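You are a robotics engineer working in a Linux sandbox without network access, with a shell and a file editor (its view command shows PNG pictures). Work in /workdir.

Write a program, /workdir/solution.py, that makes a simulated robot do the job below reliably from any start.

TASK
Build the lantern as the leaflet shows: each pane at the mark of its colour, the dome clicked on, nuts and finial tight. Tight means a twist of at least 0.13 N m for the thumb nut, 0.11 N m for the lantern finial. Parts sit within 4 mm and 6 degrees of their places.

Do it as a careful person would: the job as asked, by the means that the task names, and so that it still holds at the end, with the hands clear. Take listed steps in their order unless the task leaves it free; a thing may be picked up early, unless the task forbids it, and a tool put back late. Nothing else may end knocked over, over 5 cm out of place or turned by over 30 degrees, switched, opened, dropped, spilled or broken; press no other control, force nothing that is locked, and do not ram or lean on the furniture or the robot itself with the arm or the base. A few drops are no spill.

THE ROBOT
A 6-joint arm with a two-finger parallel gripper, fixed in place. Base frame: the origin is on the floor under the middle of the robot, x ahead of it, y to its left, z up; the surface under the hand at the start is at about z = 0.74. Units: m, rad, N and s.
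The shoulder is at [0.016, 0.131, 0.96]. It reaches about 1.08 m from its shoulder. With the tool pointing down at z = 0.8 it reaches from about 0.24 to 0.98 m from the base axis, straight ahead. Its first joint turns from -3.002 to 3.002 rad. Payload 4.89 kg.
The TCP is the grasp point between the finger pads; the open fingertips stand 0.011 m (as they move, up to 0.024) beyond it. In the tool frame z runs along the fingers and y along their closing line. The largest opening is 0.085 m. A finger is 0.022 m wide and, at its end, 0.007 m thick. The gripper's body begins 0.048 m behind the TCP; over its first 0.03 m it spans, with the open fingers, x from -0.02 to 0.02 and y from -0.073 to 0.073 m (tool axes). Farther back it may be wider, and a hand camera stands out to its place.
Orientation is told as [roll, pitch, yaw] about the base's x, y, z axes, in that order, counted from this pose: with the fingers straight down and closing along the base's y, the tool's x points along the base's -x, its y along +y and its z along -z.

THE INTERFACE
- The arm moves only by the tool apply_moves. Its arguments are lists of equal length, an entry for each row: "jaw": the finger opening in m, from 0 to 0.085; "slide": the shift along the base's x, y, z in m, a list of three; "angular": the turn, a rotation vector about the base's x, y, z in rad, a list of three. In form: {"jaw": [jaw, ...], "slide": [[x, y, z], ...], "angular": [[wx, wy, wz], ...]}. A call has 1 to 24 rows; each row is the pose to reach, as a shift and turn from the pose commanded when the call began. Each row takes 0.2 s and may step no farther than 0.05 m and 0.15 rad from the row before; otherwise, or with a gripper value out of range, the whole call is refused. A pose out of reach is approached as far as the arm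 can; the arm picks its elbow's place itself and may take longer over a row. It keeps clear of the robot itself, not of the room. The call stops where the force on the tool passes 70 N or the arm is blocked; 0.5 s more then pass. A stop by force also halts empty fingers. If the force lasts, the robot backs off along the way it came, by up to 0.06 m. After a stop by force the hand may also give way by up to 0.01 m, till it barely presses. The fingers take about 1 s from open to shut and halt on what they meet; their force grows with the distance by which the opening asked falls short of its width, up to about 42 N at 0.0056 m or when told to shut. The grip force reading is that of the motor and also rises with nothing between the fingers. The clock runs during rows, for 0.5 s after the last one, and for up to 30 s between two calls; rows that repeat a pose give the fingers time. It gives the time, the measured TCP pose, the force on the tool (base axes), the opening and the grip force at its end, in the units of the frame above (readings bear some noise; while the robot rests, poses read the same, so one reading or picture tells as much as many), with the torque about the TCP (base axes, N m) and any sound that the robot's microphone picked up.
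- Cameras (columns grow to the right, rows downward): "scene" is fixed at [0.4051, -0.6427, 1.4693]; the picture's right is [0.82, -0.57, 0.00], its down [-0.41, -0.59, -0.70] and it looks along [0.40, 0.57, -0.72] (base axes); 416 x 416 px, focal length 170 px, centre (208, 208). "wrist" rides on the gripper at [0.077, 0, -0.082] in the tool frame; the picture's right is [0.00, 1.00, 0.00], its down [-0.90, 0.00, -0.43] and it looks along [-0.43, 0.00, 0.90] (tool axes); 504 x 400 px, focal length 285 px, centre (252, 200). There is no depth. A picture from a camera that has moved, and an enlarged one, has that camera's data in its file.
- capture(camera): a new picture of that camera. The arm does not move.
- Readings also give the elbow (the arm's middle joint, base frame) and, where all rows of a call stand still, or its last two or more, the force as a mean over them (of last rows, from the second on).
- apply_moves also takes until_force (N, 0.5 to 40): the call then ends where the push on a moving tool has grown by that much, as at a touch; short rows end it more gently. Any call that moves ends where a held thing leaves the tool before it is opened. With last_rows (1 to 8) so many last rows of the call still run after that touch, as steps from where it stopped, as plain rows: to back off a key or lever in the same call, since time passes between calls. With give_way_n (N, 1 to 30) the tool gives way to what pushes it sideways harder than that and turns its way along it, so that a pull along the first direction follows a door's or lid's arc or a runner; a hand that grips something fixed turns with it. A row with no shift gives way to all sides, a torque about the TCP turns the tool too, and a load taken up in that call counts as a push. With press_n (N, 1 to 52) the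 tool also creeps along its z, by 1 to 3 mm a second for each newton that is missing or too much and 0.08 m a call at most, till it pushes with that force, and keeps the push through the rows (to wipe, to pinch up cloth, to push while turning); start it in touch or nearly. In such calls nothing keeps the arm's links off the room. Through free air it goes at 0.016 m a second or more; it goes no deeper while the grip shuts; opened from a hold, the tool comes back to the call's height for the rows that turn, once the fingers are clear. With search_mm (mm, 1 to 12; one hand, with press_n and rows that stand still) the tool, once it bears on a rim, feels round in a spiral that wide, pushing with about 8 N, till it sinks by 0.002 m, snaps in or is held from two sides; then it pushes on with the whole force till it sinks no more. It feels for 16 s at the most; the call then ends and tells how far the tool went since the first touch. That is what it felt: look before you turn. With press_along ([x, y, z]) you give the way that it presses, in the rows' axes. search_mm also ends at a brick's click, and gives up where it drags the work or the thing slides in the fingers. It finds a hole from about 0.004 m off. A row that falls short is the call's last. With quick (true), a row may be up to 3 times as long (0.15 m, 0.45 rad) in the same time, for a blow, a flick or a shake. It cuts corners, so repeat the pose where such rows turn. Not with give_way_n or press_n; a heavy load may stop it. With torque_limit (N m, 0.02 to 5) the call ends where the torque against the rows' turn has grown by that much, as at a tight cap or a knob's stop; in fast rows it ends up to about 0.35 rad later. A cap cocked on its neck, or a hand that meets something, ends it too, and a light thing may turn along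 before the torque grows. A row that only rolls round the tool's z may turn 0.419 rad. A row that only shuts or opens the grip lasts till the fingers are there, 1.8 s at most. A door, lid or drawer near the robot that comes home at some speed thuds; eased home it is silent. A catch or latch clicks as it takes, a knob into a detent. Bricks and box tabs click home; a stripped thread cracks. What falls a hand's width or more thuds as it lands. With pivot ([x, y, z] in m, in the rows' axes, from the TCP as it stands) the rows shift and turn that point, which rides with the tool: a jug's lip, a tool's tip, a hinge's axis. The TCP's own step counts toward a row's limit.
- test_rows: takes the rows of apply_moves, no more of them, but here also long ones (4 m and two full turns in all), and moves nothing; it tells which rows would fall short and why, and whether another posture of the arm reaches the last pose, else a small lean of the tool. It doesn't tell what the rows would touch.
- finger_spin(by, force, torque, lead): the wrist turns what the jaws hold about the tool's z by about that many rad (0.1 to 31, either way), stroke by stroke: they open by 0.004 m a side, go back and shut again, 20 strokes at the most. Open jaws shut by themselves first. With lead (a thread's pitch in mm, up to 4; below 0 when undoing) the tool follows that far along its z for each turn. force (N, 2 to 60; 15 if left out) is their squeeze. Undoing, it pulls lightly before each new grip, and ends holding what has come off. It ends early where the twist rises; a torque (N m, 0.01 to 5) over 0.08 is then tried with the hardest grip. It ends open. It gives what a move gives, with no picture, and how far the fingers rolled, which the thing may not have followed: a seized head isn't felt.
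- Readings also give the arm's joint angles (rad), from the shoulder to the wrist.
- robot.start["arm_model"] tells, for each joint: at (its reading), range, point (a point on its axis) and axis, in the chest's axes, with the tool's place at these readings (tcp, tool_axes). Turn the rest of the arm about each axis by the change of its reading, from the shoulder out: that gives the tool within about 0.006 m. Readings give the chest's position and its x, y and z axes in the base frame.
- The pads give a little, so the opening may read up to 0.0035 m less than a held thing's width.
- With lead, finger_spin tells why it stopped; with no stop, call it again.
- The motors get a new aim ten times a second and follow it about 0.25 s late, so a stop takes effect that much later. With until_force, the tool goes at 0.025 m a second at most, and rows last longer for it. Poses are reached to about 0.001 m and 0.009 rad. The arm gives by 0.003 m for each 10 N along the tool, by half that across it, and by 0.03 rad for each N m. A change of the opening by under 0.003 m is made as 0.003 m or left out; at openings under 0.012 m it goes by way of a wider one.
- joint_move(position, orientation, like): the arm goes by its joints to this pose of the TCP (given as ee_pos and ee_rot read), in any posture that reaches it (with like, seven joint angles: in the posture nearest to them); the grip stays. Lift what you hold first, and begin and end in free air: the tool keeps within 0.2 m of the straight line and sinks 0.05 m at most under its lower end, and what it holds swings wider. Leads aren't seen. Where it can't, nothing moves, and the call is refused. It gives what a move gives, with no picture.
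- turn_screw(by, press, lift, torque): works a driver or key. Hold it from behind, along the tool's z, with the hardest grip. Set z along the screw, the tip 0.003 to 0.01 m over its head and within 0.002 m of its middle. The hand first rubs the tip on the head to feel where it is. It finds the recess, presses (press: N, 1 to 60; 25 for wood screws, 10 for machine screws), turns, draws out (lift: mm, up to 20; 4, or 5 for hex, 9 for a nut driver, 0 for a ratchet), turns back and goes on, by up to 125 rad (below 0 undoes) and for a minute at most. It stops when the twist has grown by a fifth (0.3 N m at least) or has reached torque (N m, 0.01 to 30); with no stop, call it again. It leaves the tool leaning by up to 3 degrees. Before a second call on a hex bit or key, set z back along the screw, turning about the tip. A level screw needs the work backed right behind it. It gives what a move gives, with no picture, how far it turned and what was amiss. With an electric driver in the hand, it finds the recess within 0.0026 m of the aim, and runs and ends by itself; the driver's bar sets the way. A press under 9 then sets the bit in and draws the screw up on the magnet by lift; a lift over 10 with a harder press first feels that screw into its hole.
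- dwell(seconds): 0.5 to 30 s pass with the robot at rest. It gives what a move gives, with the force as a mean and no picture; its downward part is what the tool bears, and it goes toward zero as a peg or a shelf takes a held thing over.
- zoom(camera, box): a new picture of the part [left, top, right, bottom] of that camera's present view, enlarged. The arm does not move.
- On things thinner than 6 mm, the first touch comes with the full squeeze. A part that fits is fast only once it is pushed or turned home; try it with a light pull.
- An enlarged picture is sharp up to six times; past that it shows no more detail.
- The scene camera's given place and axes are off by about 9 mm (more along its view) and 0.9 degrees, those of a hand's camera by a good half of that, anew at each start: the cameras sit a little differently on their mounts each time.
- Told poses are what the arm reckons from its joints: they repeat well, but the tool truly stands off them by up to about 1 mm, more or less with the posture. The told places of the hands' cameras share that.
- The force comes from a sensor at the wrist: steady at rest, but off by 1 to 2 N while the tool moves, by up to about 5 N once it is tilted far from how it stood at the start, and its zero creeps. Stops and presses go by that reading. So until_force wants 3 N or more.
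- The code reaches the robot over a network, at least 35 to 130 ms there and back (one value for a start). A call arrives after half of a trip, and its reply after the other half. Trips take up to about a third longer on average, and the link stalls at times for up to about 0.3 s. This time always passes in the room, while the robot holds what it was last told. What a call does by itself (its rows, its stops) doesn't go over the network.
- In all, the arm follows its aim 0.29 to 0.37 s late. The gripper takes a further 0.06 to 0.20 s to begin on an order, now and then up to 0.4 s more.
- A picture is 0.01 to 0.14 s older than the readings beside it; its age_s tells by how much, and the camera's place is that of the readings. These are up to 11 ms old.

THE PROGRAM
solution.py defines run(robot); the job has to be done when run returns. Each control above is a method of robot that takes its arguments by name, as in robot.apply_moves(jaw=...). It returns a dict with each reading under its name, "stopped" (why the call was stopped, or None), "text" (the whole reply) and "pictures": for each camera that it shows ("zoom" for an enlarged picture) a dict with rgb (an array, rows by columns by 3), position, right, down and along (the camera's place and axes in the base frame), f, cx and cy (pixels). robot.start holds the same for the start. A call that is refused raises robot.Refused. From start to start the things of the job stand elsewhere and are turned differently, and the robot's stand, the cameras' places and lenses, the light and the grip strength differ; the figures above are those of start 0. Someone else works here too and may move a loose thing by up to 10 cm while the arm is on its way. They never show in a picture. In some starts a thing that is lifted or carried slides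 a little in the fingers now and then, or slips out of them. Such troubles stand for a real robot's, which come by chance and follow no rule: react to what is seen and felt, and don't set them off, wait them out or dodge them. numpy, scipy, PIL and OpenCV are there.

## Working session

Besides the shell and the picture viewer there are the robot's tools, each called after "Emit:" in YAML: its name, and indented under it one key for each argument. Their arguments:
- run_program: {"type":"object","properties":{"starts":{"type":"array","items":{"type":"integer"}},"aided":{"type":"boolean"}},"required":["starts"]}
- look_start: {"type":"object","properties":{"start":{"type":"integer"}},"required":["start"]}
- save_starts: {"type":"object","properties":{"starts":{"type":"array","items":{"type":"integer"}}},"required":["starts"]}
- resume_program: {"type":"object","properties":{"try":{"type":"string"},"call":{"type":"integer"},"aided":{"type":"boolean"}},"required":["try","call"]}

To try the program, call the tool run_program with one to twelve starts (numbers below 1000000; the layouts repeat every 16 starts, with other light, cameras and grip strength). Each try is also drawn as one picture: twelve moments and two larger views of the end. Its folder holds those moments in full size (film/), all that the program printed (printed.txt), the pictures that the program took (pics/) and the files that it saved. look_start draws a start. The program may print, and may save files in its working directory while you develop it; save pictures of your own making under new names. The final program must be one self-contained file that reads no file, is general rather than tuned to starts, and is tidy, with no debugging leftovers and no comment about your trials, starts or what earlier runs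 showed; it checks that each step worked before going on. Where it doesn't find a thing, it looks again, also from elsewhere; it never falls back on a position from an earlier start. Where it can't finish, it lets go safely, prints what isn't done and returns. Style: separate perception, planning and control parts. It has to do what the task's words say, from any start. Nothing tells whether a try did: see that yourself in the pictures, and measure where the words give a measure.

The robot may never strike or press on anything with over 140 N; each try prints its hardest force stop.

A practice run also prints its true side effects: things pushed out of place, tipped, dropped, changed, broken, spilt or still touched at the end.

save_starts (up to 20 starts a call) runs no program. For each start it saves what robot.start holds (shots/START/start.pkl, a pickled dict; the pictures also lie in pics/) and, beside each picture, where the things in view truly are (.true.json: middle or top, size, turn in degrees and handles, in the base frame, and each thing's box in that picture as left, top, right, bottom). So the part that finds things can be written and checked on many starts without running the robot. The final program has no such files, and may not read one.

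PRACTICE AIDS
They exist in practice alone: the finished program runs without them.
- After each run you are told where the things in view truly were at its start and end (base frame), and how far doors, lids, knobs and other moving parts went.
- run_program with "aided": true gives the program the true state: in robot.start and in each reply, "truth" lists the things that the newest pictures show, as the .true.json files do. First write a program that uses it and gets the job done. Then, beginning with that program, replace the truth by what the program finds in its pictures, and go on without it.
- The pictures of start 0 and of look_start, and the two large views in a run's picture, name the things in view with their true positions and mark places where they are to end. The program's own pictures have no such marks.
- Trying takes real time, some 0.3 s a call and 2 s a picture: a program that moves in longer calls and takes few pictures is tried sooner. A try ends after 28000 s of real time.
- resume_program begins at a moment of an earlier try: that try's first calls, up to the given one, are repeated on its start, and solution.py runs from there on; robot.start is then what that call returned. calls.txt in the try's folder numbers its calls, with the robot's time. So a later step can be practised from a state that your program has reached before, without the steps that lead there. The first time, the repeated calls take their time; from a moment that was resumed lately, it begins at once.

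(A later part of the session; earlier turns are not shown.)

```bash
cd /workdir && cat src/b_find.py src/c_kin.py
```

```text
def largest_patch(mask):
    patches, _ = ndimage.label(mask)
    return patches == 1 + np.bincount(patches.ravel(), minlength=2)[1:].argmax()


def table_outline(picture, height):
    """The corners of the table top, roughly, from the fixed camera's picture."""
    view = View(picture, Camera())
    blue = (view.blueness > 0.115) & (view.blueness < 0.3) & (view.channels[2] > 35)
    pixels = np.argwhere(largest_patch(ndimage.binary_opening(blue, np.ones((5, 5)))))[:, ::-1]
    if len(pixels) < 100:
        raise Trouble("the table does not show")
    return cv2.convexHull(view.on_plane(pixels + 0.5, height)[:, :2].astype(np.float32))


class FloorMap:
    """The table from above: where it is bare, and where no view shows it."""

    CELL = 3 * MM
    REACH = 1.35

    def __init__(self, views, height):
        self.height = height
        axis = np.arange(-self.REACH, self.REACH, self.CELL)
        self.shown, seen_bare = np.zeros((2, len(axis), len(axis)), np.uint8)
        self.warm = np.zeros(self.shown.shape, np.float32)
        for view in views:
            corners = self.cells(view.on_plane(box((0, view.size[0]), (0, view.size[1]), [0])[:, :2], height))
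            (x0, y0), (x1, y1) = np.clip([corners.min(axis=0), corners.max(axis=0)], 0, len(axis))
            if x0 == x1 or y0 == y1:
                continue
            x, y = np.meshgrid(axis[x0:x1], axis[y0:y1], indexing="ij")
            pixels = view.project(np.stack([x, y, np.full(x.shape, height + 4 * MM)], axis=-1))
            shown = sample(view.clear(finger_margin=8 * MM), pixels) > 0.9
            self.shown[x0:x1, y0:y1] += shown
            table = cv2.erode(view.maps["table"], np.ones((3, 3)))
            seen_bare[x0:x1, y0:y1] += shown & (sample(table, pixels) > 0.6)
            self.warm[x0:x1, y0:y1] += shown * sample(view.maps["wood"], pixels)
        self.bare = seen_bare > 0.22 * self.shown
        self.warm /= np.maximum(self.shown, 1)

    def cells(self, points):
        return np.round((np.asarray(points)[..., :2] + self.REACH) / self.CELL).astype(int)

    def point(self, cell):
        return np.r_[np.array(cell) * self.CELL - self.REACH, self.height]

    def points(self, mask):
        cells = np.argwhere(mask)
        return np.c_[cells * self.CELL - self.REACH, np.full(len(cells), self.height)]

    def at(self, grid, points):
        cells = np.clip(self.cells(points), 0, len(grid) - 1)
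        return grid[cells[..., 0], cells[..., 1]]

    def footprint(self, solids, margin=0.0):
        mask = np.zeros(self.bare.shape, np.uint8)
        for solid in filter(len, solids):
            cv2.fillConvexPoly(mask, cv2.convexHull(self.cells(solid)[:, ::-1].astype(np.int32)), 1)
        return self.distance_to(mask > 0) <= margin

    def distance_to(self, mask):
        return cv2.distanceTransform((~mask).astype(np.uint8), cv2.DIST_L2, 5) * self.CELL

    @cached_property
    def top(self):
        """The table top: the hull of the largest bare patch."""
        robot_foot = self.footprint([circle(0.36)])
        points = self.points(largest_patch(ndimage.binary_opening(self.bare & ~robot_foot, iterations=4)))
        return self.footprint([points])

    @cached_property
    def inside(self):
        """How far each cell is from the table's edge."""
        return self.distance_to(~self.top)

    def covered_on(self, table):
        return (self.shown > 0) & ~self.bare & (table.inside > 0.01)

    @cached_property
    def covered(self):
        return self.covered_on(self)

    def matches(self, shape, yaws, covered, count):
        """The poses at which a large shape's footprint best fits the covered cells."""
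        rows, columns = np.nonzero(self.shown)
        if not len(rows) or not count:
            return []
        window = np.s_[rows.min():rows.max(), columns.min():columns.max()]
        full = (covered * np.clip(0.5 + self.warm, 0, 1))[window].astype(np.float32)
        empty = (~covered)[window].astype(np.float32)
        half = int(shape.radius / self.CELL) + 6
        scores = []
        for yaw in yaws:
            kernel = np.zeros((2 * half + 1, 2 * half + 1), np.uint8)
            for value, solids in ((1, shape.solids), (0, [rims[0] for rims in shape.windows])):
                for solid in solids:
                    cells = np.round(solid @ rotation(UP * yaw).T / self.CELL)[:, 1::-1] + half
                    cv2.fillConvexPoly(kernel, cv2.convexHull(cells.astype(np.int32)), value)
            core = cv2.erode(kernel, np.ones((3, 3))).astype(np.float32)
            rim = (cv2.dilate(kernel, np.ones((11, 11))) - cv2.dilate(kernel, np.ones((3, 3)))).astype(np.float32)
            scores.append(cv2.filter2D(full, -1, core / core.sum()) ** 3 * cv2.filter2D(empty, -1, rim / rim.sum()))
        best, turn = np.max(scores, axis=0), np.argmax(scores, axis=0)
        poses = []
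        while len(poses) < count and best.max() > 0.2:
            x, y = np.unravel_index(best.argmax(), best.shape)
            poses.append(standing(self.point((x + rows.min(), y + columns.min())), yaws[turn[x, y]]))
            best[max(x - 15, 0):x + 15, max(y - 15, 0):y + 15] = 0
        return poses

    def blobs(self, covered):
        """The middles of the covered patches that may be small parts."""
        depth = ndimage.gaussian_filter(self.distance_to(~covered), 1)
        peaks = (depth == ndimage.maximum_filter(depth, 9)) & (depth > 4 * MM) & (depth < 0.03)
        return self.points(peaks)

    @cached_property
    def walls(self):
        """Points of the walls that may stand behind the table's far edges."""
        outside = self.distance_to(self.top)
        ring = (outside > 0.04) & (outside < 0.045)
        points = self.points(ring)
        outward = np.stack([slope[ring] for slope in np.gradient(outside)], axis=1)
        feet = thinned(points[(outward * points[:, :2]).sum(axis=1) > 0], 0.02)
        return np.vstack([feet + z * UP for z in np.arange(0, 0.8, 0.02)])

    @cached_property
    def leaflet(self):
        """Points that fill the leaflet's stand, a wedge behind its straight front edge."""
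        white = ndimage.uniform_filter(self.covered * (1 - self.warm), 15) > 0.4
        paper = largest_patch(white) & self.covered
        rim = self.points(paper & (self.distance_to(self.bare) < 0.012))
        if len(rim) < 150:
            return np.zeros((0, 3))
        middle, lines = self.points(paper).mean(axis=0), []
        for angle in np.arange(0, 180, 1.5) * DEG:
            counts, borders = np.histogram(rim @ level(angle), np.arange(-2, 2, 0.012))
            lines.append((counts.max(), angle, borders[counts.argmax()] + 0.006))
        _, angle, offset = max(lines)
        behind = np.sign(middle @ level(angle) - offset)
        frame = standing(offset * level(angle) + self.height * UP, bearing(behind * level(angle)))
        local = transform(inverse(frame), self.points(paper))
        ends = np.percentile(local[local[:, 0] < 0.06, 1], [0, 100])
        filling = np.mgrid[-0.008:0.21:0.01, ends[0] - 0.005:ends[1] + 0.015:0.01, 0:0.28:0.01].reshape(3, -1).T
        return transform(frame, filling[filling[:, 2] < 1.4 * filling[:, 0] + 0.012])


def views_of(views, point, count):
    """The views that show this point best: unhidden and from close above."""
    shown = [view for view in views if sample(view.clear(finger_margin=8 * MM), view.project(point)) > 0.9]
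    return sorted(shown, key=lambda view: np.linalg.norm(view.pose[:3, 3] - point))[:count]


def finish_share(views, thing):
    """How much of a thing's silhouette has the colour of its material."""
    masks = [view.cover(thing.solids) * view.clear() for view in views]
    total = sum((mask * view.maps[thing.shape.finish]).sum() for view, mask in zip(views, masks))
    return total / max(sum(mask.sum() for mask in masks), 1)


def find_cage(views, floor, carried=()):
    """The cage's pose, or None."""
    for guess in floor.matches(CAGE, np.arange(0, 45, 15) * DEG, floor.covered, 3):
        turns = [guess @ standing((0, 0, 0), a * DEG) for a in range(0, 180, 5)]
        for view in views_of(views, guess[:3, 3], 3):
            fit = fit_cage([view], turns, 0.018, carried=carried)
            if fit.share > 0.4 and fit.count > 25:
                return fit.pose
    return None


def pane_colour(view, at):
    """The colour of the pane that a view from the front shows at this pose, or None."""
    face = view.project(transform(at, box([0], np.linspace(-19, 19, 9), np.linspace(60, 90, 7)) * MM))
    shares = {colour: sample(view.maps[colour], face).mean() for colour in SIDE_COLOURS}
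    colour = max(shares, key=shares.get)
    return colour if shares[colour] > 0.4 else None


def fit_rack(views, guess, radius, hidden_by=()):
    """Fits a rack's outline, leaving out what its panes may hide."""
    panes = [transform(guess, RACK_LOAD)]
    turns = [guess @ standing((0, 0, 0), a * DEG) for a in (-2, 0, 2)]
    return fit_on_table(views, RACK, turns, radius, panes + list(hidden_by))


def fit_crown(views, guess, radius, turns=(0, 45)):
    fits = [fit_on_table(views, CROWN, [guess @ standing((0, 0, 0), a * DEG)], radius) for a in turns]
    return max(fits, key=lambda fit: fit.share)


def identify(views, point, shapes, hidden_by=()):
    """Which of these small parts stands or lies at the point: (thing, score)."""
    best = (None, 0.0)
    for shape in shapes:
        size = np.array([shape.radius, shape.height / 2])
        if finish_share(views, Thing(Shape("", shape.finish, [disc(6, 4, 16)]), pose(point))) < 0.35:
            continue
        on_side = [lying(shape, point - min(size) * level(a), a) for a in np.arange(0, 360, 20) * DEG]
        for guesses, radius in (([pose(point)], 9 * MM), (on_side, max(size[1] - size[0], 6 * MM))):
            fit = fit_on_table(views, shape, guesses, radius, hidden_by)
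            thing = Thing(shape, fit.pose)
            score = fit.share * min(1.0, finish_share(views, thing) / 0.6)
            if not thing.upright and shape is not FINIAL:
                score -= 0.08
            if score > best[1]:
                best = (thing, score)
    return best


def find_things(views, table, known, wanted, closer):
    """Finds parts of the wanted shapes (a list, with repeats) among what the known things
    leave unexplained. table is the map of the whole table; closer(point) gives closer
    views of a point where these leave a doubt."""
    floor, found = FloorMap(views, table.height), []

    def solids():
        return [solid for thing in known + found for solid in thing.solids]

    def unexplained():
        return floor.covered_on(table) & ~floor.footprint(solids() + [table.leaflet], 6 * MM)

    def missing(shape):
        return wanted.count(shape) - sum(thing.shape is shape for thing in found)

    def is_new(point):
        return all(np.linalg.norm((thing.middle - point)[:2]) > 0.02 for thing in known + found)

    for shape, yaws in ((CROWN, range(0, 45, 5)), (DOME, [0]), (RACK, range(0, 180, 3))):
        for _ in range(missing(shape)):
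            for guess in floor.matches(shape, np.array(yaws) * DEG, unexplained(), 3):
                near = views_of(views, guess[:3, 3], 4)
                fit = (fit_rack(near, guess, 0.012) if shape is RACK else
                       fit_crown(near, guess, 0.012) if shape is CROWN else
                       fit_on_table(near, shape, [guess], 0.012))
                if fit.share > 0.4:
                    found.append(Thing(shape, fit.pose))
                    break

    for guess in floor.matches(FLAT_PANE, np.arange(0, 180, 5) * DEG, unexplained(), 3 * missing(PANE)):
        fit = fit_on_table(closer(guess[:3, 3]), FLAT_PANE, [guess], 0.012, solids())
        if fit.share > 0.55 and missing(PANE):
            found.append(Thing(PANE, fit.pose @ PANE_LYING_FLAT))

    small = [shape for shape in SMALL_PARTS if shape in wanted]
    tall = solids() + [transform(t.pose, RACK_LOAD) for t in known + found if t.shape is RACK]
    guesses = [(*identify(views_of(views, point, 3), point, small, tall), point)
               for point in (floor.blobs(unexplained()) if small else [])]
    for thing, score, point in sorted(guesses, key=lambda guess: -guess[1]):
        if score > 0.1 and any(map(missing, small)) and is_new(thing.middle):
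            if score < 0.7 or not missing(thing.shape):
                thing, score = identify(closer(point), point, list(filter(missing, small)), tall)
            if score > 0.55 and is_new(thing.middle):
                found.append(thing)
    return found


def fit_thing(views, thing, radius, hidden_by):
    """Fits a thing that should be within radius of where it was."""
    if thing.seat:
        return fit_raised(views[0], thing.shape, thing.pose, radius, hidden_by)
    if thing.shape is CAGE:
        return fit_cage(views, [thing.pose], radius, hidden_by)
    if thing.shape is RACK:
        return fit_rack(views, thing.pose, radius, hidden_by)
    if thing.shape is PANE:
        fit = fit_on_table(views, FLAT_PANE, [thing.pose @ inverse(PANE_LYING_FLAT)], radius, hidden_by)
        return replace(fit, pose=fit.pose @ PANE_LYING_FLAT)
    return fit_on_table(views, thing.shape, [thing.pose], radius, hidden_by)


def fit_in_hand(view, shape, hold, lifted):
    """Fits a held part. While it rests its height is known; once lifted it may have
    slid down. The crown, held at its rim, may also have turned any way."""
    fingers = [planes_of(transform(view.tool, solid)) for solid in finger_solids(view.opening)]

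    def edges_at(at):
        return visible_edges(view, shape, at, fingers)

    start, pads = view.tool @ hold, view.tool @ pose([0, 0, 0.012])
    if lifted:
        slides = np.arange(0, 14, 0.5)[:, None] * MM * -UP
        start = shifted(start, best_shift(edges_at(start), start[:3, 3], slides, 0.5 * MM)[0])
    if shape is CROWN:
        fits = [fit_edges(edges_at, start @ standing((0, 0, 0), turn * DEG),
                          [2 * DEG] * 3 + [2 * MM, 0.6 * MM, 2 * MM], 4 * MM, pads) for turn in (0, -3, 3)]
        return max(fits, key=lambda fit: fit.count)
    spread = (0.15 * MM, 0.15 * MM, 2 * MM) if lifted else (1.5 * MM, 0.6 * MM, 0.1 * MM)
    return fit_edges(edges_at, start, (0, 0.3 * DEG, 0, *spread), 2 * MM, pads)


class Scene:
    """What is known of the table and of the things on it."""

    def __init__(self, height):
        self.height = height
        self.floor = None
        self.things = []
        self.held = None        # the thing in the hand
        self.hold = None        # and its pose in the tool frame

    @property
    def cage(self):
        return self.all(CAGE)[0]

    @property
    def surroundings(self):
        return np.zeros((0, 3)) if self.floor is None else np.vstack([self.floor.walls, self.floor.leaflet])

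    def all(self, shape):
        return [thing for thing in self.things if thing.shape is shape]

    def on(self, seat):
        return [thing for thing in self.things if thing.seat is seat]

    def carried(self, thing):
        """The solids of all that a thing carries, in its frame."""
        return [transform(inverse(thing.pose), solid) for other in self.things
                if other.root is thing and other is not thing for solid in other.solids]

    def move(self, thing, to):
        """Notes a thing's new pose; what it carries goes along."""
        change = to @ inverse(thing.pose)
        for carried in self.on(thing):
            self.move(carried, change @ carried.pose)
        thing.pose = to

    def refit(self, thing, views, radius=0.012):
        """Updates a thing's pose from new views; returns whether they show it there."""
        fit = fit_thing(views, thing, radius, self.hiding(views[0], thing))
        if fit.share < 0.5 or fit.count < 30:
            return False
        self.move(thing, fit.pose)
        return True

    def shows(self, thing, view):
        """Whether the view shows a thing where it is thought to be."""
        if thing.shape is PANE and thing.upright:
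            return pane_colour(view, thing.pose) == thing.colour
        fit = fit_thing([view], thing, 3 * MM, self.hiding(view, thing))
        return fit.share > 0.5 and fit.count > 30 and apart(fit.pose, thing.pose) < 2.5 * MM

    def hiding(self, view, thing):
        """The solids of the other things that may stand in front of this one."""
        solids, eye = [], view.pose[:3, 3]
        for other in self.things:
            if other is not thing and other is not self.held:
                gap = np.linalg.norm((other.position - thing.position)[:2])
                if gap < other.shape.radius + thing.shape.radius + np.linalg.norm((eye - thing.position)[:2]):
                    solids += other.solids
        return solids


# ======================================================================
# Planning
# ======================================================================

class Kinematics:
    """Where the arm's links lie for a pose of the tool, in its starting posture."""

    STRETCH_MARGIN = 4 * MM
    ROLL_MARGIN = 0.12

    def __init__(self, start):
        model = start["arm_model"]
        points = np.array(model["point"]) + start["chest position"]
        across, tool_z = np.array(model["axis"][1]), np.array(model["axis"][6])

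        def span(v, without):
            return np.linalg.norm(v - (v @ without) * without)

        self.shoulder = points[0]
        self.upper_arm = span(points[3] - points[1], across)
        self.forearm = span(points[4] - points[3], across)
        self.side = (points[6] - points[0]) @ across
        self.wrist = span(points[6] - points[5], tool_z)
        self.tool = (np.array(model["tcp"]) + start["chest position"] - points[5]) @ tool_z
        self.roll_limit = model["range"][6][1] - self.ROLL_MARGIN

    def polar(self, point):
        offset = np.asarray(point)[:2] - self.shoulder[:2]
        return np.linalg.norm(offset), bearing(offset)

    def at_polar(self, radius, angle, z):
        return self.shoulder * [1, 1, 0] + radius * level(angle) + z * UP

    def heading(self, point):
        """The bearing of the arm's plane when the wrist is above this point."""
        radius, angle = self.polar(point)
        return angle - np.arcsin(min(self.side / radius, 1.0))

    def links(self, tool):
        """Returns the stretch from shoulder to wrist, the roll of the last joint,
        and the elbow and three wrist joints as points."""
        along = tool[:3, 2]
        hand_root = tool[:3, 3] - self.tool * along
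        across = level(self.heading(hand_root) + np.pi / 2)
        outward = unit(np.cross(along, across))
        bend = hand_root - self.wrist * outward
        forearm_end = bend - self.side * across
        line = forearm_end - self.shoulder
        stretch = np.linalg.norm(line)
        part = (stretch ** 2 + self.upper_arm ** 2 - self.forearm ** 2) / (2 * stretch)
        rise = np.sqrt(max(self.upper_arm ** 2 - part ** 2, 0.0))
        elbow = self.shoulder + (part * line + rise * np.cross(line, across)) / stretch
        roll = np.arctan2(-outward @ tool[:3, 1], -outward @ tool[:3, 0])
        return stretch, roll, np.array([elbow, forearm_end, bend, hand_root])

    def spare_reach(self, tool):
        return self.upper_arm + self.forearm - self.STRETCH_MARGIN - self.links(tool)[0]

    def reaches(self, tool):
        stretch, roll, _ = self.links(tool)
        return (0.16 < stretch <= self.upper_arm + self.forearm - self.STRETCH_MARGIN
                and abs(roll) < self.roll_limit and self.polar(tool[:3, 3])[0] > 0.22)

    def drawn_in(self, tool, spare=0.0):
        """The pose, brought towards the arm's base as far as its reach demands."""
        inward = -level(self.polar(tool[:3, 3])[1])
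        for _ in range(8):
            lack = spare - self.spare_reach(tool)
            if lack <= 0:
                break
            tool = shifted(tool, inward * (lack + 0.2 * MM))
        return tool

    def between(self, a, b, count):
        """Poses from a to b, round the arm's base, turning as the last joint allows."""
        def coordinates(p):
            swing = rotation_between(-UP, p[:3, 2])
            yaw = bearing(-(rotation(-swing) @ p[:3, 0]))
            return np.r_[self.polar(p[:3, 3]), p[2, 3], wrap(yaw - self.heading(p[:3, 3])), swing]

        poses = []
        for c in np.linspace(coordinates(a), coordinates(b), count):
            point = self.at_polar(*c[:3])
            poses.append(pose(point, rotation(c[4:]) @ tool_axes(self.heading(point) + c[3])))
        return poses
```

```bash
cd /workdir && cat src/c_plan.py src/d_hand.py
```

```text
def spheres(start, end, radius):
    """A row of overlapping spheres between two points, all given in mm."""
    count = 1 + int(np.ceil(np.linalg.norm(np.subtract(end, start)) / (1.3 * radius)))
    return np.c_[np.linspace(start, end, count), np.full(count, radius)] * MM


class Body:
    """The hand and what it holds, as spheres in the tool frame."""

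    def __init__(self, opening, load=None):
        y, tip = opening / 2 / MM, fingertip_depth(opening) / MM
        knuckle = (44 + 0.4 * y, -33 - 0.25 * y)
        finger = np.vstack(
            [spheres((x, y + 3.5, tip - 4), (x, y + 3.5, tip - 38), 4) for x in (-7, 0, 7)]
            + [spheres((x, y + 8, tip - 15), (x, y + 8, tip - 36), 6) for x in (-3, 3)]
            + [spheres((x, y + 12, tip - 44), (x, *knuckle), 11) for x in (-4, 4)]
            + [spheres((x, y + 8, tip - 50), (x, 12, -58), 9) for x in (-11, 11)]
            + [spheres((0, *knuckle), (0, 30, -85), 16)])
        self.spheres = np.vstack([
            finger, finger * [1, -1, 1, 1],
            spheres((0, -20, -74), (0, 20, -74), 26), spheres((0, 0, -110), (0, 0, -230), 44),
            spheres((83, -4, -94), (83, 4, -94), 24), spheres((45, 0, -115), (70, 0, -112), 15)])
        self.load = np.zeros((0, 3)) if load is None else load


class Obstacles:
    """What stands on and around the table, as a cloud of points."""

    FAR = 0.04

    def __init__(self, kinematics, scene, ignore=()):
        self.kinematics, self.height = kinematics, scene.height
        self.tree = cKDTree(np.vstack([scene.surroundings, np.zeros(3)] + [
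            transform(thing.pose, thing.shape.surface) for thing in scene.things
            if thing not in ignore and thing is not scene.held]))

    def distance(self, points, radii=0.0):
        reach = self.FAR + np.max(radii)
        return np.min(self.tree.query(points, distance_upper_bound=reach)[0] - radii, initial=self.FAR)

    def clearance(self, tool, body):
        """The smallest gap, up to FAR, between any obstacle and the arm, hand or load."""
        joints = self.kinematics.links(tool)[2]
        arm = np.vstack([np.linspace(joints[0], joints[1], 7), joints[2:]])
        centres, radii = transform(tool, body.spheres[:, :3]), body.spheres[:, 3]
        above_table = centres[:, 2] - radii - self.height
        fingertips = body.spheres[:, 2] > -20 * MM
        if above_table[fingertips].min() < 0.5 * MM:
            return 0.0
        small = radii < 12 * MM
        return min(self.distance(arm, 0.062), above_table[~fingertips].min(),
                   self.distance(centres[small], radii[small]), self.distance(centres[~small], radii[~small]),
                   self.distance(transform(tool, body.load)))

    def least(self, poses, body, enough=0.0):
        """The smallest clearance along poses; zero if one is out of reach or not clear enough."""
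        if not all(self.kinematics.reaches(p) for p in poses):
            return 0.0
        gap = self.FAR
        for p in poses:
            gap = min(gap, self.clearance(p, body))
            if gap <= enough:
                return 0.0
        return gap

    def hides(self, eye, points):
        """Whether something stands between the eye and any of these points."""
        return any(self.distance(np.linspace(eye, p + 0.012 * unit(eye - p), 60)) < 5 * MM for p in points)


def route(obstacles, start, goal, body):
    """A clear way from start to goal: up, round the arm's base, and down."""
    kinematics = obstacles.kinematics
    margin = min(0.02, 0.7 * min(obstacles.clearance(start, body), obstacles.clearance(goal, body)))
    count = 2 * len(straight(start, goal))
    heights = np.arange(max(start[2, 3], goal[2, 3]), obstacles.height + 0.56, 0.03)
    for z in [None, *heights]:
        ends = [p if z is None else kinematics.drawn_in(shifted(p, (z - p[2, 3]) * UP), 5 * MM)
                for p in (start, goal)]
        across = [kinematics.drawn_in(p, MM) for p in kinematics.between(*ends, count)[1:-1]]
        near_ends = (straight(start, ends[0])[1:] + across[:2] + across[-2:]
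                     + straight(ends[1], goal)[:-1])
        enough = 0.015 if count > 8 else margin
        if obstacles.least(across[2:-2:2], body, enough) and obstacles.least(near_ends, body, margin):
            return straight(start, ends[0]) + across + straight(ends[1], goal)
    raise Trouble("there is no clear way")


def aimed(point, distance, yaw, lean, ray):
    """The tool pose that shows the point along this ray of the camera."""
    axes = tool_axes(yaw, lean)
    eye = point - distance * unit(axes @ CAMERA_MOUNT[:3, :3] @ [*ray, 1])
    return pose(eye - axes @ CAMERA_MOUNT[:3, 3], axes)


def survey_poses(kinematics, outline, height):
    """Three sweeps over the table; between them they show all of it that is in reach."""
    for radius, above, lean, angles in ((0.42, 0.40, -0.15, range(-80, 160, 30)),
                                        (0.74, 0.36, -0.10, range(140, -100, -20)),
                                        (0.80, 0.36, 0.35, range(-70, 150, 20))):
        for angle in np.array(angles) * DEG:
            point = kinematics.at_polar(radius, angle, height + above)
            if cv2.pointPolygonTest(outline, point[:2].tolist(), True) > 0.06:
                yield kinematics.drawn_in(pose(point, tool_axes(angle, lean)), 5 * MM)


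def calibration_poses(kinematics, point):
    """Views of the cage from all sides, in the picture's middle and near its borders."""
    for yaw, lean, distance, *ray in ((0, -0.1, 0.48, 0, -0.25), (0, 0.15, 0.33, 0, -0.3),
                                      (0.5, -0.1, 0.37, 0.42, -0.25), (1.5, -0.1, 0.33, 0, -0.3),
                                      (2.6, -0.2, 0.34, 0, -0.25), (0, -0.1, 0.37, -0.42, -0.25),
                                      (-1.5, -0.1, 0.33, 0, -0.3), (-2.6, -0.2, 0.34, 0, -0.25)):
        yield kinematics.drawn_in(aimed(point, distance, kinematics.heading(point) + yaw, lean, ray), 0.01)


def free_spots(kinematics, scene, near):
    """Roomy bare places on the table in easy reach, the nearest first."""
    floor = scene.floor
    taken = floor.footprint([s for thing in scene.things if thing is not scene.held for s in thing.solids])
    room = floor.distance_to(~(floor.bare & floor.top) | taken)
    spots = np.array([kinematics.at_polar(radius, angle, scene.height)
                      for radius in np.arange(0.40, 0.76, 0.05) for angle in np.arange(-80, 140, 5) * DEG])
    space = floor.at(room, spots)
    cost = np.linalg.norm(spots - near, axis=1) - 6 * np.minimum(space, 0.11)
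    return [spots[k] for k in np.argsort(cost) if space[k] > 0.05]


def shift_into_reach(kinematics, scene):
    """The shortest clear slide of the cage that lets the fingers work on all of it from above."""
    cage = scene.cage
    work = [transform(slot_pose(cage, side), 0.22 * UP) for side in range(len(SIDE_COLOURS))]
    work += [transform(cage.pose, point) for point in [stud + 0.19 * UP for stud in STUDS] + [0.31 * UP]]
    others = Obstacles(kinematics, scene, [thing for thing in scene.things if thing.root is cage])
    inward = kinematics.polar(cage.position)[1] + np.pi
    for distance in np.arange(0, 0.1, 4 * MM):
        for turn in np.array([0, 15, -15, 30, -30, 45, -45]) * DEG:
            shift = distance * level(inward + turn)
            if (min(kinematics.spare_reach(pose(point + shift, FINGERS_DOWN)) for point in work) > 4 * MM
                    and (distance == 0 or others.distance(transform(cage.pose, CAGE.surface) + shift) > 8 * MM)):
                return shift
    return np.zeros(3)


@dataclass
class Grasp:
    """A way to hold a part."""
    tool: np.ndarray        # the tool's pose in the part's frame
    width: float
    lean: float             # between the fingers and the part's axis
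    approach: float         # the length of the last, straight stretch
    final: bool             # whether the part can be assembled with it

    @property
    def opening(self):
        return min(self.width + 0.018, 0.085)


def grasp_of(thing, yaw, lean):
    """The grasp from this side of the part, with the fingertips clear of its foot and of the table."""
    width, height, past = np.array(thing.shape.grip) * MM
    by_edges = thing.shape is PANE and abs(np.cos(yaw)) > 0.5
    if by_edges:
        width = 52 * MM
    tool = drawn_back(pose(height * UP, tool_axes(yaw, lean)), fingertip_depth(width) - past)
    corners = box((-PAD_HALF_WIDTH, PAD_HALF_WIDTH), [0], [fingertip_depth(width)])
    tool = shifted(tool, UP * max(0.0, 1.5 * MM - transform(tool, corners)[:, 2].min()))
    if not thing.upright:
        lowest = thing.shape.vertices[:, 0].max() - transform(tool, corners)[:, 0].max()
        tool = shifted(tool, np.array([-max(0.0, 1.2 * MM - lowest), 0, 0]))
    approach = thing.shape.height - height + past + 0.022
    return Grasp(tool, width, abs(lean), approach, lean == 0 and not by_edges)


def collar_grasp(angle, flip):
    """The crown is too wide for the fingers; they pinch its collar."""
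    tips = pose(COLLAR_RADIUS * level(angle) + (CROWN_PLATE + 2 * MM) * UP, tool_axes(angle + np.pi / 2 + flip))
    return Grasp(drawn_back(tips, fingertip_depth(5 * MM)), 5 * MM, 0.0, 0.06, True)


def grasps_of(thing, heading):
    """All grasps of a part, in groups from the most to the least welcome."""
    if thing.shape is CROWN:
        grasps = [collar_grasp(at * DEG, flip) for at in np.arange(0, 360, 22.5) for flip in (0, np.pi)]
        return [sorted(grasps, key=lambda grasp: abs(wrap(bearing(-(thing.pose @ grasp.tool)[:3, 0]) - heading)))]
    if not thing.upright:
        return [[grasp_of(thing, yaw, np.cos(yaw) * lean * DEG) for yaw in (0, np.pi) for lean in leans]
                for leans in (((90, 75), (60, 105)) if thing.shape is PANE else ((45,), (60, 30), (90, 120)))]
    turns = np.array([0, 180, 90, -90] if thing.shape is PANE else range(-165, 181, 15)) * DEG
    turns = sorted(turns, key=lambda turn: abs(wrap(thing.yaw + turn - heading)))
    straight_down = [grasp_of(thing, turn, 0.0) for turn in turns]
    return [[grasp for grasp in straight_down if grasp.final]] + [
        [grasp_of(thing, turn, sign * lean * DEG) for sign in (1, -1) for turn in turns]
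        for lean in (15, 30, 40, 50, 60)]


def best_of(candidates, clearance, ample=0.012):
    """The first candidate with ample clearance, else the one with the most; None if none is clear."""
    best, most = None, 2 * MM
    for candidate in candidates:
        gap = clearance(candidate)
        if gap >= ample:
            return candidate
        if gap > most:
            best, most = candidate, gap
    return best


def lift_of(thing):
    """How far a part must rise straight up before it is free."""
    return RACK_HEIGHT - RACK_FLOOR + 0.012 if thing.seat else 0.015


def choose_grasp(obstacles, thing, can_set_down):
    """The most welcome grasp that is in reach and clear of everything."""
    def clearance(grasp):
        tool = thing.pose @ grasp.tool
        way_in = straight(drawn_back(tool, grasp.approach), tool)
        gap = obstacles.least(way_in, Body(grasp.opening), 2 * MM)
        gap = gap and min(gap, obstacles.least([shifted(tool, lift_of(thing) * UP)], Body(grasp.width)))
        return gap if gap and (grasp.final or can_set_down(grasp)) else 0.0

    for group in grasps_of(thing, obstacles.kinematics.heading(thing.position)):
        grasp = best_of(group, clearance)
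        if grasp:
            return grasp
    raise Trouble(f"no grasp reaches the {thing}")


def spun(at, count=24):
    return [at @ standing((0, 0, 0), k * 2 * np.pi / count) for k in range(count)]


def choose_placing(obstacles, targets, hold, opening, rise, wish=0.0):
    """Of these poses for a held part, the one that the hand can best bring it to from
    rise above it. wish is the wanted yaw of the tool, counted from the arm's heading."""
    def clearance(target):
        tool = target @ inverse(hold)
        return obstacles.least([tool, shifted(tool, rise * UP), drawn_back(tool, 0.03)], body, 2 * MM)

    def awkwardness(target):
        tool = target @ inverse(hold)
        return abs(wrap(bearing(tool[:3, 1]) - np.pi / 2 - obstacles.kinematics.heading(tool[:3, 3]) - wish))

    body = Body(opening)
    return best_of(sorted(targets, key=awkwardness), clearance)


# ======================================================================
# Control
# ======================================================================

class Hand:
    """Moves the tool, works the fingers and takes pictures with the hand camera."""

    ROWS_PER_CALL = 24
    GIVE = 0.4 * MM     # of the arm, for each newton along the fingers

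    def __init__(self, robot, camera):
        self.robot, self.camera = robot, camera
        self.jaw = min(robot.start["width"], 0.085)
        self.bias = np.zeros(3)     # between the tool's told place and its camera's
        self.read(robot.start)

    def read(self, reply):
        self.reply, self.width = reply, max(reply["width"], 0.0)
        axes = Rotation.from_euler("xyz", reply["ee_rot"]).as_matrix() @ FINGERS_DOWN
        self.pose = pose(reply["ee_pos"] + self.bias, axes)
        return reply

    @property
    def force(self):
        return np.array(self.reply.get("mean force", self.reply["ft_force"]))

    @property
    def heard(self):
        return self.reply["text"].partition("heard:")[2]

    def call(self, rows, **options):
        """Runs through these poses in one call; returns why it stopped early, or None."""
        reply = self.robot.apply_moves(
            jaw=[float(self.jaw)] * len(rows),
            slide=[(p[:3, 3] - self.pose[:3, 3]).tolist() for p in rows],
            angular=[rotation_vector(p[:3, :3] @ self.pose[:3, :3].T).tolist() for p in rows],
            **options)
        stopped = self.read(reply)["stopped"]
        if stopped and "left the tool" in stopped:
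            raise Trouble("a part slipped out of the fingers")
        return stopped

    def run(self, rows, **options):
        for first in range(0, len(rows), self.ROWS_PER_CALL):
            stopped = self.call(rows[first:first + self.ROWS_PER_CALL], **options)
            if stopped:
                return stopped
        return None

    def follow(self, path, step=0.04):
        """Moves through free air along a path, starting and ending gently."""
        path = [self.pose] + path
        lengths = [max(np.linalg.norm(b[:3, 3] - a[:3, 3]) / step,
                       np.linalg.norm(rotation_vector(b[:3, :3] @ a[:3, :3].T)) / 0.13, 1e-6)
                   for a, b in zip(path, path[1:])]
        marks = np.r_[0, np.cumsum(lengths)]
        paces = np.r_[0.4, np.ones(int(marks[-1])), 0.5, 0.2]
        rows = []
        for at in np.cumsum(paces) / paces.sum() * marks[-1]:
            k = min(np.searchsorted(marks, at), len(lengths)) - 1
            rows.append(blend(path[k], path[k + 1], (at - marks[k]) / lengths[k]))
        stopped = self.run(rows + [path[-1]])
        if stopped or np.linalg.norm(self.pose[:3, 3] - path[-1][:3, 3]) > 8 * MM:
            raise Trouble(f"the arm stopped short ({stopped})")

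    def go(self, goal, step=0.04):
        self.follow([goal], step)

    def settle(self, goal):
        """Goes to a pose close by as exactly as the arm can."""
        self.go(goal, 0.015)
        if np.linalg.norm(self.pose[:3, 3] - goal[:3, 3]) > 0.45 * MM:
            self.call([goal] * 2)

    def feel(self, goal, force=4.0, step=1.5 * MM):
        """Creeps straight to goal; returns whether a touch ended the move."""
        return self.run(straight(self.pose, goal, step)[1:] + [goal], until_force=force) is not None

    def press(self, force, **options):
        """Pushes along the fingers, then eases off; returns what was heard meanwhile."""
        self.call([self.pose] * 10, press_n=force, **options)
        heard = self.heard
        for _ in range(4):
            push = -np.dot(self.reply["ft_force"], self.pose[:3, 2])
            if push > 4:
                self.call([drawn_back(self.pose, push * self.GIVE)] * 3)
        return heard

    def spin(self, torque):
        """Screws on what the fingers hold, for a minute at most; returns whether it is tight."""
        reply = self.read(self.robot.finger_spin(by=31, force=15, torque=torque, lead=THREAD_PITCH_MM))
        self.jaw = self.width
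        if "crack" in self.heard:
            raise Trouble("a thread cracked")
        return "rose to the torque" in (reply["stopped"] or "")

    def set_jaw(self, opening):
        if abs(opening - self.jaw) > MM:
            self.jaw = opening
            self.call([self.pose] * 2)

    def look(self, points=None):
        """A view by the hand camera, enlarged on these points if any are given."""
        if points is None:
            picture = self.robot.capture(camera="wrist")["pictures"]["wrist"]
        else:
            picture = self.robot.zoom(camera="wrist", box=self.box_around(points))["pictures"]["zoom"]
        view = View(picture, self.camera, self.width)
        self.bias += 0.3 * (view.tool[:3, 3] - self.pose[:3, 3])
        self.pose = view.tool
        return view

    def box_around(self, points):
        lens = View(self.robot.start["pictures"]["wrist"], self.camera)
        pixels = lens.project(points, self.pose @ CAMERA_MOUNT @ self.camera.correction)
        low, high = np.clip([pixels.min(axis=0) - 8, pixels.max(axis=0) + 8], 0, lens.size)
        size = lens.size * np.clip(max((high - low) / lens.size), 0.2, 1.0)
        corner = np.clip((low + high - size) / 2, 0, lens.size - size)
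        return [int(v) for v in np.r_[corner, corner + size]]
```

```bash
cd /workdir && cat src/e_job.py
```

```text
TURNS = np.array([0, 1, -1, 2, -2, 3, -3, 4, -4, 5, -5]) * 0.5


class Worker:
    """The skills: looking round, fetching things and setting them down."""

    def __init__(self, robot):
        self.robot = robot
        self.camera = Camera()
        self.hand = Hand(robot, self.camera)
        self.kinematics = Kinematics(robot.start)
        self.scene = Scene(NOMINAL_TABLE_HEIGHT)
        self.grasp = None           # how the held part was taken
        self.taken_from = None      # and what carried it before
        self.outline = table_outline(robot.start["pictures"]["scene"], NOMINAL_TABLE_HEIGHT)

    def obstacles(self, *ignore):
        return Obstacles(self.kinematics, self.scene, ignore)

    def body(self):
        scene = self.scene
        if scene.held is None:
            return Body(self.hand.jaw)
        return Body(self.hand.width, transform(scene.hold, thinned(scene.held.shape.surface, 8 * MM)))

    def travel(self, goal):
        self.hand.follow(route(self.obstacles(), self.hand.pose, goal, self.body()),
                         0.03 if self.scene.held else 0.045)

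    def rise(self):
        """Lifts the hand straight up, above everything that may stand on the table."""
        tool = self.hand.pose
        lack = self.scene.height + 0.26 - tool[2, 3]
        if lack > 0:
            self.hand.follow([self.kinematics.drawn_in(p, MM) for p in straight(tool, shifted(tool, lack * UP))], 0.03)

    def look(self, points=None):
        view = self.hand.look(points)
        if self.scene.held:
            view.load = [transform(view.tool @ self.scene.hold, solid) for solid in self.scene.held.shape.solids]
        return view

    def survey(self):
        self.hand.set_jaw(0.0)
        views = []
        for station in survey_poses(self.kinematics, self.outline, self.scene.height):
            if self.obstacles().least([station], self.body(), 0.02):
                self.travel(station)
                views.append(self.look())
        return views

    def measure_table(self):
        """Finds the table's height by a light touch of the fingertips."""
        hand, scene = self.hand, self.scene
        spot = free_spots(self.kinematics, scene, hand.pose[:3, 3])[0]
        down = pose(spot + fingertip_depth(0) * UP, tool_axes(self.kinematics.heading(spot)))
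        self.travel(shifted(down, 0.3 * UP))
        hand.go(shifted(down, 0.02 * UP))
        if not hand.feel(shifted(down, -0.02 * UP), step=MM):
            raise Trouble("the table is not where it should be")
        scene.height = hand.pose[2, 3] - fingertip_depth(0)
        hand.go(shifted(down, 0.3 * UP))

    def get_bearings(self):
        """Surveys the table, calibrates the hand camera and finds all the parts."""
        scene = self.scene
        views = self.survey()
        self.camera.learn_table_colour(views)
        scene.floor = FloorMap(views, scene.height)
        self.measure_table()
        cage = find_cage(views, FloorMap(views, scene.height))
        if cage is None:
            raise Trouble("the cage does not show")
        scene.things = [Thing(CAGE, cage)]
        close = []
        for station in calibration_poses(self.kinematics, cage[:3, 3] + FLOOR_HEIGHT * UP):
            if self.obstacles().least([station], self.body(), 0.02):
                self.travel(station)
                close.append(self.look(transform(cage, CAGE.solids[0])))
        scene.cage.pose = calibrate(self.camera, close, cage)
        scene.things += [Thing(STUD, at, seat=scene.cage) for at in stud_poses(scene.cage)]
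        scene.floor = FloorMap(views, scene.height)
        self.take_stock(views)

    def hides_its_place(self):
        """The crown fills the picture's middle and one side; other parts leave the view free."""
        return self.scene.held is not None and self.scene.held.shape is CROWN

    def observe(self, points, distance, directions, subject=()):
        """An enlarged view of the points, from the first of these directions (yaw, lean)
        that is in reach and unhindered; None if there is none."""
        middle = (points.min(axis=0) + points.max(axis=0)) / 2
        obstacles, others, body = self.obstacles(), self.obstacles(*subject), self.body()
        beside = -0.45 * np.sign(self.scene.hold[1, 3]) if self.hides_its_place() else 0.0
        for farther in (1.0, 1.3):
            for yaw, lean in directions:
                station = aimed(middle, farther * distance, yaw, lean, (beside, -0.27))
                if (obstacles.least([station], body, 0.025)
                        and not others.hides((station @ CAMERA_MOUNT)[:3, 3], [middle])):
                    self.travel(station)
                    return self.look(points)
        return None

    def close_views(self, point):
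        """Views of a small place from two sides."""
        heading = self.kinematics.heading(point)
        views = [self.observe(point + disc(40, 0, 50), 0.33,
                              [(heading + side * turn, lean) for lean in (0.15, 0.4, 0.65) for turn in (1.0, 0.4)])
                 for side in (1, -1)]
        return [view for view in views if view]

    def side_views(self, thing):
        """Enlarged views of a thing, one after another from different sides."""
        heading = self.kinematics.heading(thing.position)
        if thing.shape is PANE and thing.upright:
            facing = thing.yaw if np.cos(thing.yaw - heading) > 0 else thing.yaw + np.pi
            sides = [[(facing + turn, lean) for lean in (0.55, 0.7, 0.4)] for turn in (0, 0.4, -0.4, np.pi)]
        else:
            sides = [[(heading + side * turn, lean) for lean in (0.1, 0.4, 0.65) for turn in (1.2, 0.5)]
                     for side in (1, -1)]
        for directions in sides:
            view = self.observe(surround(thing, 0.012), 0.22 + 1.2 * thing.shape.radius, directions,
                                [other for other in self.scene.things if other.root is thing.root])
            if view:
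                yield view

    def views_around(self, point):
        """Views of the table round a point, from three sides."""
        self.hand.set_jaw(0.0)
        heading = self.kinematics.heading(point)
        views = [self.observe(point + disc(200, 0, 50), 0.46,
                              [(heading + side * turn, lean) for lean in (-0.1, 0.15, 0.4, 0.65) for turn in (1.7, 0.8)],
                              self.scene.things) for side in (1, 0, -1)]
        return [view for view in views if view]

    def read_rack(self, rack):
        """Looks at a rack from the front and notes which panes it holds."""
        scene = self.scene
        away = rack.yaw if level(rack.yaw) @ rack.position > 0 else rack.yaw + np.pi
        for turns in ((0, -0.3, 0.3), (0.5, -0.5, np.pi)):
            view = self.observe(transform(rack.pose, np.vstack([RACK.vertices, RACK_LOAD])), 0.4,
                                [(away + turn, lean) for lean in (0.55, 0.7, 0.4) for turn in turns],
                                [rack] + scene.on(rack))
            if view and scene.refit(rack, [view]):
                places = [pocket_pose(rack, index) for index in range(len(RACK_POCKETS))]
                seen = [Thing(PANE, at, pane_colour(view, at), rack) for at in places]
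                scene.things = [t for t in scene.things if t.seat is not rack] + [t for t in seen if t.colour]
                return

    # ---------------------------------------------------------------- fetching

    def search(self, thing):
        """Looks for a thing that is not where it was: nearby first, then all over the table.
        If it is not found it is forgotten."""
        scene = self.scene
        thing = thing.root
        self.rise()
        others = [other for other in scene.things if other is not scene.held and other.root is not thing]
        for look_round in (lambda: self.views_around(thing.position * [1, 1, 0] + scene.height * UP), self.survey):
            views = look_round()
            if thing.shape is CAGE:
                found = find_cage(views, FloorMap(views, scene.height), scene.carried(thing))
            else:
                found = find_things(views, scene.floor, others, [thing.shape], self.close_views)
                found = found[0].pose if found else None
            if found is not None:
                if thing.shape in (CAGE, RACK):
                    found = min(spun(found, 2), key=lambda at: apart(at, thing.pose))
                scene.move(thing, found)
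                return
        if thing.shape is not CAGE:
            scene.things = [other for other in scene.things if other.root is not thing]
        raise Trouble(f"the {thing} is nowhere to be seen")

    def take_stock(self, views):
        """Finds the parts that are not known yet, and reads the racks."""
        scene = self.scene
        lacking = list(KIT)
        for thing in scene.things:
            if thing.shape in lacking:
                lacking.remove(thing.shape)
        scene.things += find_things(views, scene.floor, scene.things, lacking, self.close_views)
        if len(scene.all(PANE)) < len(SIDE_COLOURS):
            for rack in scene.all(RACK):
                self.read_rack(rack)

    def sight(self, thing, view, radius):
        """Updates a thing's pose from this view, or else from other sides, or else by a
        search. Returns whether it is about where it was thought to be."""
        expected = thing.pose
        if (view and self.scene.refit(thing, [view], radius)
                or any(self.scene.refit(thing, [other]) for other in self.side_views(thing))):
            return apart(expected, thing.pose) < 8 * MM
        self.search(thing)
        return False

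    def reach_for(self, thing):
        """Brings the open hand to just short of a grasp of the thing, and returns that grasp."""
        for _ in range(4):
            grasp = choose_grasp(self.obstacles(thing), thing,
                                 lambda g: self.resting_place(thing, inverse(g.tool), g) is not None)
            self.hand.set_jaw(grasp.opening)
            self.travel(drawn_back(thing.pose @ grasp.tool, grasp.approach))
            if thing.seat:
                there = self.sight(thing.seat, self.look(), 4 * MM)
            else:
                there = self.sight(thing, self.look(surround(thing, 0.012)), 0.012)
            if there:
                if apart(self.hand.pose, drawn_back(thing.pose @ grasp.tool, grasp.approach)) > 0.012:
                    self.travel(drawn_back(thing.pose @ grasp.tool, grasp.approach))
                return grasp
        raise Trouble(f"the {thing} does not stay put")

    def pick_up(self, thing, grasp):
        hand, scene = self.hand, self.scene
        tool = thing.pose @ grasp.tool
        hand.settle(drawn_back(tool, grasp.approach - 0.012))
        if hand.feel(tool, 6.0, 4 * MM):
            raise Trouble(f"the fingers met something on their way to the {thing}")
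        hand.settle(tool)
        hand.set_jaw(0.0)
        if not grasp.width - 4.5 * MM < hand.width < grasp.width + 2 * MM:
            raise Trouble(f"the {thing} is not between the fingers")
        lift = lift_of(thing)
        self.grasp, self.taken_from = grasp, thing.seat
        scene.held, scene.hold, thing.seat = thing, inverse(grasp.tool), None
        self.check_hold(lifted=False)
        hand.go(shifted(tool, lift * UP), 0.012)

    def held_points(self):
        return transform(self.hand.pose @ self.scene.hold, self.scene.held.shape.vertices)

    def is_holding(self):
        return self.scene.held is not None and self.hand.width > 0.5 * self.grasp.width

    def check_hold(self, lifted=True):
        """Measures how the held part sits in the fingers."""
        scene = self.scene
        if not self.is_holding():
            raise Trouble(f"the {scene.held} slipped out of the fingers")
        if scene.held.shape is not PANE:    # seen edge on, a pane tells little
            view = self.look(self.held_points())
            fit = fit_in_hand(view, scene.held.shape, scene.hold, lifted)
            if fit.share > 0.5 and fit.count > 30:
                scene.hold = inverse(view.tool) @ fit.pose

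    def fetch(self, thing):
        """Takes a part in the grasp that assembles it, by way of a better place if need be."""
        for _ in range(4):
            if self.scene.held is None:
                self.pick_up(thing, self.reach_for(thing))
            if self.grasp.final:
                return
            self.set_down(self.grasp)
        raise Trouble(f"the {thing} cannot be taken from above")

    # ---------------------------------------------------------------- placing

    def resting_place(self, thing, hold, grasp):
        """Where the part, so held, can be set down to be taken anew: (pose, seat), or None."""
        scene, obstacles = self.scene, self.obstacles(thing)
        if thing.shape is PANE:
            pockets = [(pocket_pose(rack, index), rack) for rack in scene.all(RACK)
                       for index in range(len(RACK_POCKETS))]
            for at, rack in sorted(pockets, key=lambda p: abs(self.kinematics.polar(p[0][:3, 3])[0] - 0.6)):
                vacant = all(apart(pose(at[:3, 3]), pose(pane.position)) > 0.03 for pane in scene.on(rack))
                if vacant and self.kinematics.spare_reach(pose(at[:3, 3] + 0.16 * UP, tool_axes(0))) > 0:
                    target = choose_placing(obstacles, spun(at, 2), hold, grasp.opening, 0.04)
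                    if target is not None:
                        return target, rack
            return None
        for spot in free_spots(self.kinematics, scene, thing.position)[:3]:
            inward = self.kinematics.heading(spot) + np.pi
            targets = (spun(pose(spot)) if grasp.lean < 75 * DEG else
                       [lying(thing.shape, spot, inward + turn) for turn in (0.5, -0.5, 1.0, -1.0)])
            target = choose_placing(obstacles, targets, hold, grasp.opening, 0.03)
            if target is not None:
                return target, None
        return None

    def set_down(self, grasp):
        """Sets the held part down in a free pocket or on a free spot."""
        scene = self.scene
        place = self.resting_place(scene.held, scene.hold, grasp)
        if place is None:
            raise Trouble(f"there is no room to set the {scene.held} down")
        target, rack = place
        if rack:
            self.insert(rack, target, RACK_HEIGHT - RACK_FLOOR, 0.012)
        else:
            self.travel(shifted(target, 0.02 * UP) @ inverse(scene.hold))
            self.check_hold()
            self.lower(target, 0.012)
        self.let_go(rack)

    def line_up(self, seat, target, rise):
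        """Brings the held part to rise above the target, which belongs to seat. Returns the
        target as it is after a last look."""
        scene = self.scene
        local = inverse(seat.pose) @ target

        def above(more=0.0):
            return shifted(seat.pose @ local, (rise + more) * UP) @ inverse(scene.hold)

        for _ in range(4):
            if self.hides_its_place():
                yaw = bearing(-above()[:3, 0])
                view = self.observe(seat.vertices, 0.3, [(yaw + turn, 0.0) for turn in TURNS], scene.things)
            else:
                self.travel(self.kinematics.drawn_in(above(0.012), MM))
                view = self.look(surround(seat, 6 * MM))
            if self.sight(seat, view, 6 * MM):
                self.travel(above())
                self.check_hold()
                return seat.pose @ local
        raise Trouble(f"the {seat} does not stay put")

    def lower(self, target, rise, force=4.0):
        """Lowers the held part from rise above the target till it rests; returns how high it stays."""
        hand = self.hand
        tool = target @ inverse(self.scene.hold)
        hand.settle(shifted(tool, rise * UP))
        if rise < 0.012 or not hand.feel(shifted(tool, 4 * MM * UP), force + 2, 3 * MM):
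            hand.feel(shifted(tool, -4 * MM * UP), force, 0.8 * MM)
        return hand.pose[2, 3] - tool[2, 3]

    def insert(self, seat, target, depth, slack):
        """Lowers the held part into or onto seat, which it meets depth above the target.
        It is in if it comes to rest less than slack above the target."""
        hand, scene = self.hand, self.scene
        for attempt in range(3):
            target = self.line_up(seat, target, depth + 0.012)
            height = self.lower(target, depth + 5 * MM)
            if attempt and height > max(slack, depth - 4 * MM):
                hand.press(8, search_mm=4)
                height = self.lower(pose(np.r_[(hand.pose @ scene.hold)[:2, 3], target[2, 3]], target[:3, :3]),
                                    (hand.pose @ scene.hold)[2, 3] - target[2, 3])
            if height < slack:
                return
            hand.go(shifted(hand.pose, (depth + 0.012 - height) * UP), 0.015)
        raise Trouble(f"the {scene.held} does not go in")

    def let_go(self, seat):
        hand, scene = self.hand, self.scene
        thing = scene.held
        thing.pose, thing.seat, scene.held = hand.pose @ scene.hold, seat, None
        hand.set_jaw(min(hand.width + 0.014, 0.085))
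        top = (thing.vertices @ -hand.pose[:3, 2]).max() + hand.pose[:3, 3] @ hand.pose[:3, 2]
        hand.go(drawn_back(hand.pose, top + fingertip_depth(hand.jaw) + 0.015), 0.02)

    def place(self, seat, targets, depth, slack=2 * MM):
        """Puts the held part at the best of these equivalent poses."""
        target = choose_placing(self.obstacles(), targets, self.scene.hold, self.hand.width + 0.014, depth + 0.012)
        if target is None:
            raise Trouble(f"the place of the {self.scene.held} is out of reach")
        self.insert(seat, target, depth, slack)

    def tighten(self, torque):
        """Screws the held part down on its stud."""
        hand = self.hand
        for _ in range(7):
            if hand.spin(torque):
                return
        raise Trouble(f"the {self.scene.held} does not come tight")

    def confirm(self, thing, place):
        """Looks whether a part that was let go is at its place."""
        scene = self.scene
        thing.pose = place
        if thing.shape is not PANE and scene.shows(thing, self.look(surround(thing, 8 * MM))):
            return
        if not any(scene.shows(thing, view) for view in self.side_views(thing)):
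            thing.seat = None
            self.search(thing)
            raise Trouble(f"the {thing} is not at its place")

    def drag(self, seat, shift):
        """Slides seat over the table by the held part, which is plugged into it."""
        before = self.hand.pose
        self.hand.feel(shifted(before, shift), 25.0, 3 * MM)
        self.hand.go(shifted(self.hand.pose, -unit(shift) * MM))
        self.scene.move(seat, shifted(seat.pose, self.hand.pose[:3, 3] - before[:3, 3]))

    # ---------------------------------------------------------------- mishaps

    def find_dropped(self):
        """Finds the part that slipped out: where it was taken from, or else below the hand."""
        scene = self.scene
        thing, left_at = scene.held, self.hand.pose @ scene.hold
        scene.held = None
        self.rise()
        if np.linalg.norm((left_at[:3, 3] - thing.position)[:2]) < 0.03:
            thing.seat = self.taken_from
            if any(scene.shows(thing, view) for view in self.side_views(thing)):
                return
        thing.pose, thing.seat = left_at, None
        self.search(thing)

    def recover(self):
        """Brings the hand back into free air after a mishap."""
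        if self.scene.held is None:
            if self.hand.jaw == 0 and self.hand.width > 2 * MM:
                self.hand.set_jaw(min(self.hand.width + 0.014, 0.085))
        elif not self.is_holding():
            self.find_dropped()
        self.rise()

    def retire(self):
        """Sets down what is still held and lifts the hand clear."""
        if self.is_holding():
            self.rise()
            self.set_down(self.grasp)
        self.rise()
```

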